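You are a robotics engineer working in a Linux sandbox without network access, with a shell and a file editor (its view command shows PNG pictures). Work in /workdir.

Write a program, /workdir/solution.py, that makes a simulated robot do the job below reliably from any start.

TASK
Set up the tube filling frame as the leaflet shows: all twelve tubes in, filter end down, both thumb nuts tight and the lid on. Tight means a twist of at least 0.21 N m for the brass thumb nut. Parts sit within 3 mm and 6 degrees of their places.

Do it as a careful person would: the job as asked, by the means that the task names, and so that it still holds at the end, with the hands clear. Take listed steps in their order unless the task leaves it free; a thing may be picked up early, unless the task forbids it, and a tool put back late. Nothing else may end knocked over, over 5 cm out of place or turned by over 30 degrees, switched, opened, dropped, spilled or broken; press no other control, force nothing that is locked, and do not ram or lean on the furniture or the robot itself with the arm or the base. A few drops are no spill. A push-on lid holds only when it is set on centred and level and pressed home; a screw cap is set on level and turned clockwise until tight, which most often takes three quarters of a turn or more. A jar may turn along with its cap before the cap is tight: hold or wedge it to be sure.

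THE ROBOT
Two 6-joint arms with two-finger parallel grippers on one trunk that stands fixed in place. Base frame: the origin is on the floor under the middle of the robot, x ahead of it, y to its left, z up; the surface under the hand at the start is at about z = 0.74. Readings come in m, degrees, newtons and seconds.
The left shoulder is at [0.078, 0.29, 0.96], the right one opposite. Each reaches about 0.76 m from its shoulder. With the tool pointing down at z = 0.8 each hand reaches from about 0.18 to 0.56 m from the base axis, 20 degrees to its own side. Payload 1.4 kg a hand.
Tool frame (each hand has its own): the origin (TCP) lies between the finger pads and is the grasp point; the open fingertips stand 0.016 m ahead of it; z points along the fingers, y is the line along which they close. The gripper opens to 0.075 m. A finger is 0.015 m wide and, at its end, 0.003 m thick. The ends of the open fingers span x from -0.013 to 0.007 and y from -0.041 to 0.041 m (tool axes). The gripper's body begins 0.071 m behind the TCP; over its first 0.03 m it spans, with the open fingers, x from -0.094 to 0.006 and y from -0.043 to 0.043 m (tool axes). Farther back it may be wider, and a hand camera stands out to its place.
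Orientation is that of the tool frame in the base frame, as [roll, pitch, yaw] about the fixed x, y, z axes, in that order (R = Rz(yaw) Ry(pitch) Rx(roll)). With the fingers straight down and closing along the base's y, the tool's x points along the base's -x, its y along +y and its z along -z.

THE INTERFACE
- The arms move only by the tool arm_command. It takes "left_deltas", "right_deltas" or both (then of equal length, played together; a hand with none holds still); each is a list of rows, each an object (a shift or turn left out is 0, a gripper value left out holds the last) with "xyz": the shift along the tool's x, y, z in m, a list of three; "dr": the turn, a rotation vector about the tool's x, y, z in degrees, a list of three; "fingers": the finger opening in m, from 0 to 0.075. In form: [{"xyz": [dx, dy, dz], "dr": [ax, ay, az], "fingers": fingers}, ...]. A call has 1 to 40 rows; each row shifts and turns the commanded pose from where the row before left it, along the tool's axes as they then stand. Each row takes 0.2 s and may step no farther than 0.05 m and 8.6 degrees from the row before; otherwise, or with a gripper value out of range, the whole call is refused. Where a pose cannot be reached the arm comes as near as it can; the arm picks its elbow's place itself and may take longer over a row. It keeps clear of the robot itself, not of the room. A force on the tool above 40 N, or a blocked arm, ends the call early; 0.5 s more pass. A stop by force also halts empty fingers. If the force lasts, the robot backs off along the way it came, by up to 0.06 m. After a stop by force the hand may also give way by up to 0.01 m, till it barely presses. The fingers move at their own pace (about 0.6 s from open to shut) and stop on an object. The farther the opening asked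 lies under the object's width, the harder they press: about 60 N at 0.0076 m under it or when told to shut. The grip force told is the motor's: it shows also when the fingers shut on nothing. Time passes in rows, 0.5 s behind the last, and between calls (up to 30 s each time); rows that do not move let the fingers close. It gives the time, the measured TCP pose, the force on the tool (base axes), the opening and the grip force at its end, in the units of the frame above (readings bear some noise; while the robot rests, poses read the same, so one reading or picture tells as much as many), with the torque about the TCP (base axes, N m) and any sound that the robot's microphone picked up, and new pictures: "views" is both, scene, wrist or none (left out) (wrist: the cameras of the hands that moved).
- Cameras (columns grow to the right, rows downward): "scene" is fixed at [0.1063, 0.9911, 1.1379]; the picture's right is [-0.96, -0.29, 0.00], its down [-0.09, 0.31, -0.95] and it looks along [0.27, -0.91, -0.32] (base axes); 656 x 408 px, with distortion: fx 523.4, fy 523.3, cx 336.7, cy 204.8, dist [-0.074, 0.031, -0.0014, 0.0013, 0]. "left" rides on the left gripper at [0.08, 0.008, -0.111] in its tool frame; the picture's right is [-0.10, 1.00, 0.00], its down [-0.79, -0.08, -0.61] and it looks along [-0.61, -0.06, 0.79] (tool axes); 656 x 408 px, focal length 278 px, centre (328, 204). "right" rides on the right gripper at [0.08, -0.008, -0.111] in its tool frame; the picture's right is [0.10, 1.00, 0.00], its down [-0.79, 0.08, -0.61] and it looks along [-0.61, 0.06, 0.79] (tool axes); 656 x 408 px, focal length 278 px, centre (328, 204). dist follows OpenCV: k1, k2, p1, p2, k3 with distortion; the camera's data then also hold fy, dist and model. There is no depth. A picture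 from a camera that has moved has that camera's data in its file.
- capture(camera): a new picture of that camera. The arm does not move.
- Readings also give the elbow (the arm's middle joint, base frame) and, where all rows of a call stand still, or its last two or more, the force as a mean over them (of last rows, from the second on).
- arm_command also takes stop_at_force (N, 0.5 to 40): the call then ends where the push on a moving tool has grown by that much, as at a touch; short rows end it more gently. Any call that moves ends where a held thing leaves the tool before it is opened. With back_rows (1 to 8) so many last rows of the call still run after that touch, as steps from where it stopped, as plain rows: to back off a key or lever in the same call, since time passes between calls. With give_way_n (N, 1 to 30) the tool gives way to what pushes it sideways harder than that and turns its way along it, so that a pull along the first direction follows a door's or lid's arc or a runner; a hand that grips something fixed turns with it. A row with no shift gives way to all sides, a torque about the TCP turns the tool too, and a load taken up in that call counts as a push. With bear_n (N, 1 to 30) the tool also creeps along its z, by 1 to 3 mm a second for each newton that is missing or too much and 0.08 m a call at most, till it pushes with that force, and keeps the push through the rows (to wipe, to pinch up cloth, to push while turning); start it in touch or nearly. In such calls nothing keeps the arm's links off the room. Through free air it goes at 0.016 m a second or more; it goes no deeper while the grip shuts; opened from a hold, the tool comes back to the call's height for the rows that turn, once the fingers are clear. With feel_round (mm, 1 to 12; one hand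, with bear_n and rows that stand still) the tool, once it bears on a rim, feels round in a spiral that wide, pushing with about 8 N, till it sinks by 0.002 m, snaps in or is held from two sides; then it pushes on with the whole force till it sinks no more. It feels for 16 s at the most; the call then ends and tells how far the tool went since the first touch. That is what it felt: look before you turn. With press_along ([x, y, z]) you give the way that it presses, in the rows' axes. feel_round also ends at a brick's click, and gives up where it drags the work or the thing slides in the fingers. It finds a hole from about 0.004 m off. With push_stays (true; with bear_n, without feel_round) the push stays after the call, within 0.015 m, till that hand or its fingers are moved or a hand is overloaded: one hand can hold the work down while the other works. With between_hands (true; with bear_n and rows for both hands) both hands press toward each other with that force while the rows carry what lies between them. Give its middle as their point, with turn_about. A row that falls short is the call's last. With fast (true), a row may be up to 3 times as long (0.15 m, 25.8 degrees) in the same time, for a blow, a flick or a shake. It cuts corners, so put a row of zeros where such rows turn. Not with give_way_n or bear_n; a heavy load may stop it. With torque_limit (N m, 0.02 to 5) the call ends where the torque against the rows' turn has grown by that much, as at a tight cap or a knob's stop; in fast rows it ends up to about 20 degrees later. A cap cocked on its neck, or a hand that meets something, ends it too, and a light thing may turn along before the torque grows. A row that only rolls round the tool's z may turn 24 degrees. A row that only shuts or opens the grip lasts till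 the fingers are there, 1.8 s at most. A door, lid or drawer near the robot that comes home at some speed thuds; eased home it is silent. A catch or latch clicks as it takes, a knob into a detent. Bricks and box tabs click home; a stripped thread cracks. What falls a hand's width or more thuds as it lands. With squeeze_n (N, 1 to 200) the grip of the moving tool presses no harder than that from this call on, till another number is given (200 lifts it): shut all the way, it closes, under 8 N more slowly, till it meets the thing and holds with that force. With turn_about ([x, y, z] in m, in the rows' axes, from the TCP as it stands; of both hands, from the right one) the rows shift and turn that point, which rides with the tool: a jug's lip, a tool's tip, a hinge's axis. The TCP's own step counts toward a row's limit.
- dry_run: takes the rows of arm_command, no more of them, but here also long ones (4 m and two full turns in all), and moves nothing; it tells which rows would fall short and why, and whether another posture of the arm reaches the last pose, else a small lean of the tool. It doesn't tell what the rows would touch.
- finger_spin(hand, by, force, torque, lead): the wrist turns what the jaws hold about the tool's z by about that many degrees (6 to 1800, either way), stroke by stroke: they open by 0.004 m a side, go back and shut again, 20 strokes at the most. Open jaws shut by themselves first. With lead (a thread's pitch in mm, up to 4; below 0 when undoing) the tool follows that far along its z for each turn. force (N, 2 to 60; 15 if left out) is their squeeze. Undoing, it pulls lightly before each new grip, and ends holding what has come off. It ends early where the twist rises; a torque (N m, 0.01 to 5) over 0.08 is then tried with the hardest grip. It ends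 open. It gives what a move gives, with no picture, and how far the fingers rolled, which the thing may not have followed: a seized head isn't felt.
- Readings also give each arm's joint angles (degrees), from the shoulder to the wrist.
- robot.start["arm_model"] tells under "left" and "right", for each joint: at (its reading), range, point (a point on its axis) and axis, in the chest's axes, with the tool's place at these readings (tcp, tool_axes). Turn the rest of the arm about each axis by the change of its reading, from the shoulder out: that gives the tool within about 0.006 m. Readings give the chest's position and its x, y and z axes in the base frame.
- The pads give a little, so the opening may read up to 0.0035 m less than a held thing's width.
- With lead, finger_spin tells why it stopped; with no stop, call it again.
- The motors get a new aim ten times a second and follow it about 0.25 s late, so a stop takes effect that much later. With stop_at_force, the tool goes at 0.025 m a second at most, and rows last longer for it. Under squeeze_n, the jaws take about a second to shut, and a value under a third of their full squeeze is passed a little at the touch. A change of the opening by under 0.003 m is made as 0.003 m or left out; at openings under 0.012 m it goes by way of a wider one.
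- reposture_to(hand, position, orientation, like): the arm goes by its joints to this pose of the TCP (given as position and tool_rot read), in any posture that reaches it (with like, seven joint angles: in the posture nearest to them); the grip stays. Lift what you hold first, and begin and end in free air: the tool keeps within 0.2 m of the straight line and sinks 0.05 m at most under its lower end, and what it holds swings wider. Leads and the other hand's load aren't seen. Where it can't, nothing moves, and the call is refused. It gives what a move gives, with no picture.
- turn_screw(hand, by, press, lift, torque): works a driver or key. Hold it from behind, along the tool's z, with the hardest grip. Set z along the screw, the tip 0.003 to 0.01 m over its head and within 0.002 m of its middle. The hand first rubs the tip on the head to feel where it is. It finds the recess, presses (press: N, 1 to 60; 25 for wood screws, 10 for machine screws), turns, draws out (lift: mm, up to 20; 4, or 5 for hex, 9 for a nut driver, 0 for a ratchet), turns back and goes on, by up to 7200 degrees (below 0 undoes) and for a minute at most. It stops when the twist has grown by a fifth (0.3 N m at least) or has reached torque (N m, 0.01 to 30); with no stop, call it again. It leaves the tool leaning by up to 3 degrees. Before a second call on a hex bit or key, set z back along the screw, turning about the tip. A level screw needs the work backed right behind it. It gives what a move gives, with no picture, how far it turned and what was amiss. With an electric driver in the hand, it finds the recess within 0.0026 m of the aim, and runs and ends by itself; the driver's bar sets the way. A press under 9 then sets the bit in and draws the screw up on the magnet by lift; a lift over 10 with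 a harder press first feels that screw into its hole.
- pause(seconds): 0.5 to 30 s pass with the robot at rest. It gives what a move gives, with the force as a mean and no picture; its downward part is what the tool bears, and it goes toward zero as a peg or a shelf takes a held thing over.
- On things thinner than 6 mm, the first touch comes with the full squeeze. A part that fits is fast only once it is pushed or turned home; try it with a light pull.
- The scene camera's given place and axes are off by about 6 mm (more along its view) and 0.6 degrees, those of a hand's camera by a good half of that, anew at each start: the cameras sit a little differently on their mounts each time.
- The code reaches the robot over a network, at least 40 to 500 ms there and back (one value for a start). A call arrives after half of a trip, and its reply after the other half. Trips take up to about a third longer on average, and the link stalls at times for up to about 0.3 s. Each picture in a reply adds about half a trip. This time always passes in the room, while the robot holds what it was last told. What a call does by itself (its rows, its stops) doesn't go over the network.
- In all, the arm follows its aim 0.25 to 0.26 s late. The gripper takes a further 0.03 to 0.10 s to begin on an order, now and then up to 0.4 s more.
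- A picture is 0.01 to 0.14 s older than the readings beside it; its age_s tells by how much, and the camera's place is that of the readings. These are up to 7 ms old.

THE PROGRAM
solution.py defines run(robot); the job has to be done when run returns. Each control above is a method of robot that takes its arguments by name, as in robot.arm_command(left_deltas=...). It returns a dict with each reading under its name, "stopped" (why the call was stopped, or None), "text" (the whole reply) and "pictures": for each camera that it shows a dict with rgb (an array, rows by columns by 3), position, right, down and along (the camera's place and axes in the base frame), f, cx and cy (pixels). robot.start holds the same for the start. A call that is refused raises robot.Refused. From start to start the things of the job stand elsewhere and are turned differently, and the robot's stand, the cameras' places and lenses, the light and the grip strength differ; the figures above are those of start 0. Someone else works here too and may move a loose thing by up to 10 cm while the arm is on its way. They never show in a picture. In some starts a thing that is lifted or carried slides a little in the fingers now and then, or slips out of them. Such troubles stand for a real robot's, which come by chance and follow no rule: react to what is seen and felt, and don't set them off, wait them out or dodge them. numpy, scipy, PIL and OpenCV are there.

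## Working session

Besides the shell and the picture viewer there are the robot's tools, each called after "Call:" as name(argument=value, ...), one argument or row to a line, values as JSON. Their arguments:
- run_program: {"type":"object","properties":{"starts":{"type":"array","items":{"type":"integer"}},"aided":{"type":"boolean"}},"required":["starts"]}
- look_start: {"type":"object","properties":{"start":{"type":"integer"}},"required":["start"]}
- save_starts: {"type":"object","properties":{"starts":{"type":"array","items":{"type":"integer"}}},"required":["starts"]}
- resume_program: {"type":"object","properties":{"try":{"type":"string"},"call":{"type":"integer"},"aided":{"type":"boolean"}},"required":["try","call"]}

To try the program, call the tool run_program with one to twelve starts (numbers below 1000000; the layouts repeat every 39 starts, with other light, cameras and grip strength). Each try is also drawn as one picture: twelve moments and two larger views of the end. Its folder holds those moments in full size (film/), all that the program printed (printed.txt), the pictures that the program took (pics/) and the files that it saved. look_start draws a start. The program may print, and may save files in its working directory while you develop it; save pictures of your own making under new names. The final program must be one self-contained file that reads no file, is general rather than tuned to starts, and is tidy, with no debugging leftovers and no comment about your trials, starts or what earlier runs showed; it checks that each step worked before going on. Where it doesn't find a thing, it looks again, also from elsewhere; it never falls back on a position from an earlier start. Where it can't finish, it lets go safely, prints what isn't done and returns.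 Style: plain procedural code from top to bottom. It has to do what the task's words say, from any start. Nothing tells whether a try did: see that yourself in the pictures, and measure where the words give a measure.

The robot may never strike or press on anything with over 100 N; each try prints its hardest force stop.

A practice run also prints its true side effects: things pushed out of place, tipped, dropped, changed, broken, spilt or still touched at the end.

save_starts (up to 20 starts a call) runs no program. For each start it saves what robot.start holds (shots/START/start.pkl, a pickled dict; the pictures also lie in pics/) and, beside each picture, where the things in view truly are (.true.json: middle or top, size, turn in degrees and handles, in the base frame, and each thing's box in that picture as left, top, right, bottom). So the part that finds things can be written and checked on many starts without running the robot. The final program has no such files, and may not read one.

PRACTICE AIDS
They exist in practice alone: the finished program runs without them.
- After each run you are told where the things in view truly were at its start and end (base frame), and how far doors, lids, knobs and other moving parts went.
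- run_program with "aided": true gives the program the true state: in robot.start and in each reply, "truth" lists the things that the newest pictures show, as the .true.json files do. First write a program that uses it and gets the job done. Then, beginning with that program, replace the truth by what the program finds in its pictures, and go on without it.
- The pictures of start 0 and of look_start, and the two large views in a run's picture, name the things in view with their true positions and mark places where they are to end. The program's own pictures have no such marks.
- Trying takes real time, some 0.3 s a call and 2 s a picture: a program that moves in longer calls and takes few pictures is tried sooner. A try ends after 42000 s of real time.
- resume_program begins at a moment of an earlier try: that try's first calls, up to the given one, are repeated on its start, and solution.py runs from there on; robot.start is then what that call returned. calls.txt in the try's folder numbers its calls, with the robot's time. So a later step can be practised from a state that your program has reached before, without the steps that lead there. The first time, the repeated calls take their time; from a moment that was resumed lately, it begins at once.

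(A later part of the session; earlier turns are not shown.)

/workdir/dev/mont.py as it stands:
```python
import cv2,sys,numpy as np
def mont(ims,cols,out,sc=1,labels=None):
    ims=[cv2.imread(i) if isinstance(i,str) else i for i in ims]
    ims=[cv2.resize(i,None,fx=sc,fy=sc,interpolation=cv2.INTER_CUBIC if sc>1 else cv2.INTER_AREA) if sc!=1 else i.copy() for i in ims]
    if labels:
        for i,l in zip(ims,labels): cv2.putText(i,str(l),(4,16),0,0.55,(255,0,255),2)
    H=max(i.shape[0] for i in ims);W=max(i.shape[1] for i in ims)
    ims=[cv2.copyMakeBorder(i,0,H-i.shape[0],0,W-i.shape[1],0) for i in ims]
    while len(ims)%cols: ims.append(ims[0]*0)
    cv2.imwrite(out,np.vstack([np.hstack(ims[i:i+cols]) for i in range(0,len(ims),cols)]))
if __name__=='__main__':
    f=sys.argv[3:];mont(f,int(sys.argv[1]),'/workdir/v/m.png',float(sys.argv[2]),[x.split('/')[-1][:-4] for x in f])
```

```bash
cd /workdir; cat dev/ends.py
```

```text
"""ends.py PREFIX: the end of each try, enlarged about the frame"""
import sys,glob,cv2,numpy as np,os
from mont import mont
ims=[]
for d in sorted(glob.glob(f'/workdir/runs/{sys.argv[1]}*')):
    im=cv2.imread(sorted(glob.glob(d+'/film/*.png'))[-1]);h=cv2.cvtColor(im,cv2.COLOR_BGR2HSV).astype(int)
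    blue=(abs(h[...,0]-112)<10)&(h[...,1]>90)&(h[...,2]>40);yel=(abs(h[...,0]-24)<6)&(h[...,1]>170)&(h[...,2]>130)
    red=((h[...,0]<6)|(h[...,0]>172))&(h[...,1]>130)
    k=lambda a,w,hh:cv2.blur(a.astype(np.float32),(w,hh))
    s=np.sqrt(k(blue,30,14)*k(red,30,14))*(np.roll(k(yel,80,40),50,0)+.002);y,x=np.unravel_index(s.argmax(),s.shape)
    x=np.clip(x,110,im.shape[1]-110);y=np.clip(y,105,im.shape[0]-35)
    c=cv2.resize(im[y-105:y+35,x-110:x+110],None,fx=1.7,fy=1.7,interpolation=cv2.INTER_CUBIC);cv2.putText(c,d.split('start')[-1],(3,16),0,.6,(0,0,255),2);ims.append(c)
mont(ims,4,'/workdir/v/m.png');print(im.shape)
```

```bash
cd /workdir; cat solution.py; cp dev/final_068.py solution.py; wc -l solution.py; ls runs | tail -15
```

```text
import sys;sys.path.insert(0,'/workdir/dev')
import harness,x_roll
def run(robot): harness.job(robot,before=x_roll.inject,upto='pad')
2575 solution.py
068_start1345
068_start1348
068_start1351
068_start1355
068_start1358
068_start1362
069_start1327
069_start1333
069_start1339
069_start1342
069_start1345
070_start1327
070_start1339
070_start1342
070_start1355
```

```bash
cd /workdir; cmp solution.py dev/final_068.py && echo same; sed -n 815,905p dev/main.py
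```

```text
same
        order, best = np.argsort(-score), []
        while len(order) and len(best) < 8:
            best.append(order[0])
            order = order[length(tries[order, :2] - tries[order[0], :2]) > 25]
        result = [flat(*tries[i]) for i in best if score[i] > max(0.35, 0.8 * score.max())]
        noise = random.normal(size=(60 * len(best), 3)) * (width, width, width / 70)
        tries = np.r_[tries[best], np.repeat(tries[best], 60, 0) + noise]
    if name == "rack" and result:
        result[1:1] = [result[0] @ shift(x) for x in (-32, 32, -64, 64)]
    return result[:7 if name == "rack" else 3]


LEANING_PLAY = spread((10, 4, 10), (14, 14, 3))


def leaning(name, pose):
    """Whether a part at this pose rests on other parts, and so may be tilted any way."""
    return pose[2, 3] > 4 and name not in TUBES + SLEEVES and not (name in NUTS and toppled(pose))


def trial_poses(views, name, near, radius, fallen):
    """Where a part may be, upright first.

    Once it has left the fingers, a tube may also be in the rack, and a tube, nut or sleeve may have toppled.
    Of a sleeve, the end toward the robot then counts as the top. A flat part may lean on another.
    """
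    poses = candidates(views, name, SOLIDS[kind(name)][0], near, radius)
    if fallen and name in TUBES:
        lying = candidates(views, name, ("box", PAPER, 0, 0, 35, 4, 0, 6), near, radius)
        return (poses + [pose @ shift(0, 0, 6) for pose in poses]
                + [pose @ turn(2, yaw) @ RESTS["tube"][0] for pose in lying for yaw in (0, np.pi)])
    if fallen and name in NUTS:
        return poses + [pose @ turn(2, yaw * DEG) @ rest for rest in RESTS["nut"][::-1]
                        for yaw in range(0, 360, 30 if rest[0, 3] else 360) for pose in poses]
    if fallen and name in SLEEVES:
        return poses + [pose @ turn(2, np.pi * (pose[0, 0] < 0)) @ RESTS["sleeve"][0]
                        for pose in candidates(views, name, ("box", BLACK, 0, 0, 35, 11, 0, 15), near, radius)]
    if fallen and name != "base":
        landings = [landing(name, shift(*S["random"].normal(0, 12, 2)) @ pose) for pose in poses for _ in range(6)]
        return poses + [pose for pose in landings if leaning(name, pose)]
    return poses


def corked(view, name):
    """Whether a picture has the cork's colour at a tube's filter end."""
    points = apply(inverse(true_camera(view)[0]) @ where(name), np.outer(np.arange(5, 26, 2), (0, 0, 1)))
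    return points[:, 2].min() > 45 and view["maps"][CORK][pixel_index(view, project(view, points))].mean() > 0.12


def trial_share(views, name):
    """Fit a part and what it carries to pictures. It doesn't count where it has slid onto its twin.

    A lying tube would also fit the wrong way round, but for its cork, and the rack a hole aside, but for two tubes.
    """
    shares, possible = {member: [] for member in family(name)[::-1]}, not (name in TUBES and toppled(where(name)))
    for view in views:
        if len(views) > 1:
            revisit(view)
        for member, found in shares.items():
            found += [share for share in [fit(view, member)] if share is not None]
        possible = possible or corked(view, name)
    if not possible or sum(length((where(other) - where(name))[:3, 3]) < 7 for other in S["pose"]) > 1:
        return 0
    worst = sorted(np.mean(found) for member, found in shares.items() if found and member in TUBES)[:2]
    return min(np.mean(sum(shares.values(), []) or [0]), 0.35 + np.mean(worst) if worst and name == "rack" else 1)


def detect(views, name, near=(520, 50), radius=720, fallen=False):
    """Search pictures for a part on the table, and take it into the filter."""
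    best = (0, remember())
    if name == "rack" and name not in S["pose"]:
        set_pose(name, None, flat(-2000, 0), on_table(1, 1))
        for tube, (x, y) in zip(TUBES, RACK_HOLES):
            set_pose(tube, name, where(name) @ shift(x, y, 6), spread((0.3, 0.3, 1), 0.3))
    prepared = remember()
    for pose in trial_poses(views, name, near, radius, fallen):
        lying = toppled(pose) or leaning(name, pose)
        if lying and best[0] > 0.85:
            break
        play = on_table(12 if lying else 3, 6 if len(views) == 1 else 4)
        set_pose(name, None, pose, LEANING_PLAY if leaning(name, pose) else play)
        share = trial_share(sorted(views, key=lambda view: length(view["camera"][:3, 3] - pose[:3, 3])), name)
        share -= 0.05 * lying
        if share > max(best[0], 0.7 if name == "rack" else 0.78 if len(views) == 1 else 0.55):
            best = (share, remember())
        S.update({key: value.copy() for key, value in prepared.items()})
    S.update(best[1])
    return best[0]


# ---------------------------------------------------------------- free space
```

```bash
cd /workdir; grep -n "LEANING_PLAY\|^def spread\|^def on_table\|^def toppled\|^def landing" dev/main.py src/*.py; awk 'length>120' dev/main.py | head; python3 -m pyflakes dev/main.py 2>&1 | head; grep -n "^[A-Z_]* = " dev/main.py | head -80
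```

```text
dev/main.py:83:def spread(turns, shifts):
dev/main.py:267:def toppled(pose):
dev/main.py:297:def on_table(degrees, distance):
dev/main.py:827:LEANING_PLAY = spread((10, 4, 10), (14, 14, 3))
dev/main.py:895:        set_pose(name, None, pose, LEANING_PLAY if leaning(name, pose) else play)
dev/main.py:2002:def landing(name, pose):
dev/main.py:2020:        yield None, pose, LEANING_PLAY
src/a_core.py:83:def spread(turns, shifts):
src/a_core.py:267:def toppled(pose):
src/a_core.py:297:def on_table(degrees, distance):
src/b_see.py:482:LEANING_PLAY = spread((10, 4, 10), (14, 14, 3))
src/b_see.py:550:        set_pose(name, None, pose, LEANING_PLAY if leaning(name, pose) else play)
src/f_watch.py:155:def landing(name, pose):
src/f_watch.py:173:        yield None, pose, LEANING_PLAY
python3.13: No module named pyflakes
12:DEG = np.pi / 180
13:TABLE_HEIGHT = 740.0
14:SIDE = {"left": 1, "right": -1}
15:OTHER = {"left": "right", "right": "left"}
16:S = {}
90:SHOULDER = {hand: shift(60, 300 * side, 220) for hand, side in SIDE.items()}
91:LINKS = (shift(), shift(20), shift(0, 0, 264), shift(-60, 0, 245), shift(0, 0, 74), shift())
92:AXES = (2, 1, 1, 1, 0, 2)
93:WRIST_TO_TCP = shift(44, 0, 166.3)
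94:JOINT_LOW = np.array([-125, -80, -90, -84, -84, -113]) * DEG
95:JOINT_HIGH = np.array([125, 112, 165, 84, 84, 113]) * DEG
97:ELBOW_ROOM = np.array([(-60, 14, 22, 31.5, 52, 165), (-120, -5.5, -4, 0, 16, 129)]) * DEG
98:LINK_MASSES = [(1, (0, 0, 130), 1.4), (2, (-50, 0, 120), 1.0), (3, (20, 0, 50), 0.45), (4, (0, 0, 30), 0.4),
101:ARM_SLOT = {"left": slice(0, 30), "right": slice(30, 60)}
102:PLAY_SPREAD = np.array([0.08, 0.07, 0.07, 0.14, 0.14, 0.22]) * DEG
103:ARM_MEAN = np.r_[np.array([0, 0.3, 0, 0, 0, 0, 0, 0.04, 0.04, 0.65, 0.9, 0.3, 0, -0.85, 0]) * DEG, np.zeros(15)]
104:ARM_SPREAD = np.r_[np.array([1, 0.6, 0.8, 3, 2, 3, 0.01, 0.04, 0.04, 0.3, 0.4, 0.3]) * DEG,
200:POSTS = (-112, 112)
201:POST_TOP = 151
202:BLOCK_HOLES = [(28 * i - 70, y) for i in range(6) for y in (-14, 14)]
203:RACK_HOLES = [(32 * i - 80, y) for i in range(6) for y in (-18, 18)]
206:SOLIDS = {
220:HOLES = {
228:RESTS = {
233:MASS = {"base": 0, "pad": 0.13, "block": 0.45, "tube": 0, "sleeve": 0.03, "tray": 0.35, "nut": 0.06, "lid": 0.06}
234:TUBES = [f"tube {i + 1}" for i in range(12)]
236:PARTS = ["base", "pad", "lid", "block", "tray", "rack"] + NUTS + SLEEVES + TUBES
237:PART_SLOT = {name: slice(60 + 6 * i, 66 + 6 * i) for i, name in enumerate(PARTS)}
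238:LONG_PARTS = ("pad", "block", "tray")
349:FINGER = np.array([(16, 7, -5, 1.4), (-12, 8, -32, 5.9), (-20, 8, -40, 8.7), (-38, 8, -60, 16.2), (-52, 8, -94, 21.9),
352:HAND_BOXES = (((-96, -45, -85), (6, 45, -62)), ((-94, -22, -107), (-73, 22, -85)), ((-73, -29, -150), (-15, 29, -85)),
355:ARM_BALLS = ([(1, (0, 0, z), 50) for z in (90, 180, 264)] + [(2, (-60, 0, z), 42) for z in (20, 75, 130, 185)]
500:EDGES = {part: edge_table(part) for part in SOLIDS}
501:FACES = {part: face_table(part) for part in SOLIDS}
827:LEANING_PLAY = spread((10, 4, 10), (14, 14, 3))
908:GRID = np.dstack([*(GRID_CORNER[:, None, None] + CELL * np.indices(GRID_SHAPE)), np.zeros(GRID_SHAPE)])
910:MARGINS = ((4, 0.9), (12, 12), (24, 25), (56, 55))
911:SMALL_PARTS_TOP = 60
912:HAND_BALLS = np.array([(-44, 0, -120, 45), (-45, 0, -60, 68), (-12, 0, -10, 45), (45, 0, -120, 25), (88, 0, -120, 25)])
913:BALL_RADII = np.r_[[radius for _, _, radius in ARM_BALLS], HAND_BALLS[:, 3]]
940:PART_POINTS = {part: [solid_points(solid) for solid in solids] for part, solids in SOLIDS.items()}
941:BODY_POINTS = np.vstack([lattice(low, high, 11) for low, high in HAND_BOXES])
942:FINGER_POINTS = np.array([(x, y, z) for z in (16, 12, 8, 3, -2, -8, -14, -21, -29, -37, -45, -53, -61)
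1160:FRICTION = np.array([0.03, 0.22, 0.1, 0.4, 0.36, 0.45]) * DEG
1161:STIFFNESS = np.array([80, 80, 80, 10, 10, 10])
1162:ELBOW_SCATTER = 0.22 * DEG
1339:SURVEY = ((290, 130, 245, -5, 0, 0), (440, 110, 215, -20, 18, 0), (480, 330, 215, -70, 15, -12),
1395:IMPOSSIBLE = 20
1396:WIDTH = {"base": 8, "pad": 56, "block": 56, "tray": 56, "tube": 8, "sleeve": 22, "nut": 28.5, "lid": 20}
1397:OPENING = {"base": 32, "pad": 75, "block": 75, "tray": 75, "tube": 22, "sleeve": 40, "nut": 46, "lid": 40}
1399:SEATS = {
1408:YAWS = np.arange(0, 360, 15)
1409:PINCH_OPENING = 29
1451:GRASPS = {part: grasp_table(part) for part in [*SEATS, *("toppled " + part for part in RESTS)]}
1656:TOW_HEIGHT = {"base": POST_TOP, "pad": 8, "block": 30, "tray": 9}
1657:TOW_STEP = 12
1850:SURE = 0.6
1851:TABLE_MIDDLE = shift(480, 50)
2058:MISHAPS = (RuntimeError, LookupError, ValueError)
2059:SQUEEZE = {"base": 200, "pad": 200, "block": 200, "tray": 200, "tube": 22, "sleeve": 20, "nut": 20, "lid": 20}
2573:STEPS = ["survey", "base", "pad", "block"] + TUBES + SLEEVES + ["tray"] + NUTS + ["tight " + n for n in NUTS] + ["lid"]
```

```bash
cd /workdir; grep -n "def toppled" -A6 dev/main.py; grep -n "def on_table" -B12 -A6 dev/main.py; grep -n "def landing" -A28 dev/main.py; grep -n "def guesses" -A50 dev/main.py
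```

```text
267:def toppled(pose):
268-    return pose[2, 2] < 0.9
269-
270-
271-def where_with_jacobian(name):
272-    if name is None:
273-        return np.eye(4), np.zeros((6, len(S["cov"])))
285-    if frame is None:
286-        frame = flat(pose[0, 3], pose[1, 3], heading(pose)) @ shift(0, 0, pose[2, 3])
287-    factor = adjoint(inverse(pose) @ frame) * deviations
288-    S["cov"][PART_SLOT[name], PART_SLOT[name]] += factor @ factor.T
289-
290-
291-def set_pose(name, parent, pose, deviations, frame=None):
292-    S["parent"][name], S["pose"][name] = parent, inverse(where(parent)) @ pose
293-    S["cov"][PART_SLOT[name]] = S["cov"][:, PART_SLOT[name]] = 0
294-    loosen(name, deviations, frame)
295-
296-
297:def on_table(degrees, distance):
298-    return spread((0.05, 0.05, degrees), (distance, distance, 0.2))
299-
300-
301-def correct(change):
302-    S["arms"] += change[:60]
303-    for name in S["pose"]:
2002:def landing(name, pose):
2003-    """How a part comes to lie that falls level from a pose: with its middle as low as the things below let it."""
2004-    tilts = np.arange(-30, 31, 2) * DEG
2005-    poses = flat(*pose[:2, 3], heading(pose)) @ turn(0, tilts)[:, None] @ turn(1, tilts)
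2006-    points = apply(poses, outline_points(name, 6))
2007-    lifts = (obstacles([name])[0][cells(points)] - points[..., 2]).max(-1)
2008-    lowest = best(lifts - 10 * poses[..., 2, 2])
2009-    return shift(0, 0, lifts[lowest]) @ poses[lowest]
2010-
2011-
2012-def guesses(name, last):
2013-    """Where a part may be other than on the table: on a seat near its last place, or on the parts below that."""
2014-    support = SEATS[kind(name)][0]
2015-    for seat in seat_poses(name) if support == "base" or seated(support) else ():
2016-        if length((seat - last)[:2, 3]) < 20:
2017-            yield support, seat, spread(0.5, (0.5, 0.5, 2))
2018-    pose = landing(name, shift(*S["random"].normal(0, 6 * max(len(S["failures"]) - 1, 0), 2)) @ last)
2019-    if leaning(name, pose) and pose[2, 3] < last[2, 3] + 10:
2020-        yield None, pose, LEANING_PLAY
2021-
2022-
2023-def search(name):
2024-    """Find a part that isn't where it was thought to be: near its last place first, then all over the table."""
2025-    last, views = where(name) if name in S["pose"] else S["last"].get(name, TABLE_MIDDLE), []
2026-    for guess in guesses(name, last) if kind(name) in SEATS else ():
2027-        set_pose(name, *guess)
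2028-        if confirm(name):
2029-            return
2030-    for radius in (60, 110, 110, 160, 220, 300, 700, 700, 700, 700, 700, 700):
2012:def guesses(name, last):
2013-    """Where a part may be other than on the table: on a seat near its last place, or on the parts below that."""
2014-    support = SEATS[kind(name)][0]
2015-    for seat in seat_poses(name) if support == "base" or seated(support) else ():
2016-        if length((seat - last)[:2, 3]) < 20:
2017-            yield support, seat, spread(0.5, (0.5, 0.5, 2))
2018-    pose = landing(name, shift(*S["random"].normal(0, 6 * max(len(S["failures"]) - 1, 0), 2)) @ last)
2019-    if leaning(name, pose) and pose[2, 3] < last[2, 3] + 10:
2020-        yield None, pose, LEANING_PLAY
2021-
2022-
2023-def search(name):
2024-    """Find a part that isn't where it was thought to be: near its last place first, then all over the table."""
2025-    last, views = where(name) if name in S["pose"] else S["last"].get(name, TABLE_MIDDLE), []
2026-    for guess in guesses(name, last) if kind(name) in SEATS else ():
2027-        set_pose(name, *guess)
2028-        if confirm(name):
2029-            return
2030-    for radius in (60, 110, 110, 160, 220, 300, 700, 700, 700, 700, 700, 700):
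2031-        spots = GRID[::10, ::10][(S["inland"][::10, ::10] > 0)]
2032-        distances = length(spots[:, :2] - last[:2, 3])
2033-        spots = spots[distances < max(radius, distances.min() + 60)]
2034-        middle = spots[S["random"].integers(len(spots))] if radius > 150 else spots.mean(0)
2035-        views = views[-5:] + [look_at(spots[length(spots - middle) < 120])]
2036-        if len(views) > 1 and detect(views, name, last[:2, 3], radius + 60, fallen=True) and confirm(name):
2037-            return
2038-    raise RuntimeError(f"the {kind(name)} is nowhere to be seen")
2039-
2040-
2041-def locate(name):
2042-    """Make sure of where a part is."""
2043-    if not confirm(name):
2044-        search(name)
2045-
2046-
2047-def clear_doubts():
2048-    for name in PARTS:
2049-        if name not in S["pose"]:
2050-            search(name)
2051-    for name in standing():
2052-        if name in S["doubted"] and (name != "rack" or children(name)):
2053-            locate(name)
2054-
2055-
2056-# ---------------------------------------------------------------- handling
2057-
2058-MISHAPS = (RuntimeError, LookupError, ValueError)
2059-SQUEEZE = {"base": 200, "pad": 200, "block": 200, "tray": 200, "tube": 22, "sleeve": 20, "nut": 20, "lid": 20}
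2060-
2061-
2062-def make_room(hand, poses):
```

```bash
cd /workdir; sed -n 225,246p dev/main.py; python3 - <<'E'
import ast,re
s=open('/workdir/dev/main.py').read();t=ast.parse(s)
names=[n.name for n in t.body if isinstance(n,ast.FunctionDef)]+[x.id for n in t.body if isinstance(n,ast.Assign) for tg in n.targets for x in ast.walk(tg) if isinstance(x,ast.Name)]
print('unused',[n for n in names if len(re.findall(r'\b'+n+r'\b',s))<2])
print('truth' in s, 'open(' in s, [l for l in s.splitlines() if 'print(' in l])
E
```

```text
    "nut": [(0, 0, 4.5, z) for z in (0, 27)],
}
# how a tube or a sleeve lies on its side, and a nut on its rim, on head and neck, or on its head
RESTS = {
    "tube": [shift(65, 0, 3.9) @ turn(1, -90 * DEG)],
    "sleeve": [shift(35.5, 0, 11) @ turn(1, -90 * DEG)],
    "nut": [shift(x, 0, z) @ turn(1, tilt * DEG) for x, z, tilt in ((-15, 14.25, 90), (-15, 8.6, 71.8), (0, 27, 180))],
}
MASS = {"base": 0, "pad": 0.13, "block": 0.45, "tube": 0, "sleeve": 0.03, "tray": 0.35, "nut": 0.06, "lid": 0.06}
TUBES = [f"tube {i + 1}" for i in range(12)]
SLEEVES, NUTS = ["sleeve 1", "sleeve 2"], ["nut 1", "nut 2"]
PARTS = ["base", "pad", "lid", "block", "tray", "rack"] + NUTS + SLEEVES + TUBES
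PART_SLOT = {name: slice(60 + 6 * i, 66 + 6 * i) for i, name in enumerate(PARTS)}
LONG_PARTS = ("pad", "block", "tray")


def kind(name):
    return name.split()[0]


def children(parent):
    return [name for name, holder in S["parent"].items() if holder == parent]
unused ['run']
False False ['            print("Trying again:", mishap)', '        print("Giving up:", mishap, "- not done:", ", ".join(STEPS[len(done):]))', '            print(f"The {hand} hand isn\'t clear:", mishap)']
```

```bash
cd /workdir; grep -n "toppled" dev/main.py | cut -c1-150; cp dev/main.py dev/final_071.py; rm -rf v/src_071; cp -r src v/src_071; cp dev/final_071.py solution.py; python3 -c "import solution; print('ok')"
```

```text
267:def toppled(pose):
832:    return pose[2, 3] > 4 and name not in TUBES + SLEEVES and not (name in NUTS and toppled(pose))
838:    Once it has left the fingers, a tube may also be in the rack, and a tube, nut or sleeve may have toppled.
869:    shares, possible = {member: [] for member in family(name)[::-1]}, not (name in TUBES and toppled(where(name)))
891:        lying = toppled(pose) or leaning(name, pose)
1422:    The shallow grasps on a toppled part leave the hand room to lean over the table.
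1431:        "toppled tube": [(side * (2 - 10 * sin - 6 * cos), 70, 0, t, 0, abs(abs(t) - 45) / 40)
1435:        "toppled sleeve": [(side * (depth - 10 * sin - 6 * cos), 33, 0, t, 0, (8 - depth) / 1.5 + abs(t - 55) / 80)
1438:        "toppled nut": on_nut + [(side * (depth - 10 * sin), 19 - 6 * sin, 0, t, 0, 6 - depth / 2)
1451:GRASPS = {part: grasp_table(part) for part in [*SEATS, *("toppled " + part for part in RESTS)]}
1456:    return GRASPS["toppled " + kind(name) if kind(name) in RESTS and toppled(where(name)) else kind(name)]
2113:    goal = shift(0, 0, -4 * toppled(where(name))) @ where(name) @ taking
2371:    elif name in NUTS and not toppled(where(name)):
ok
```

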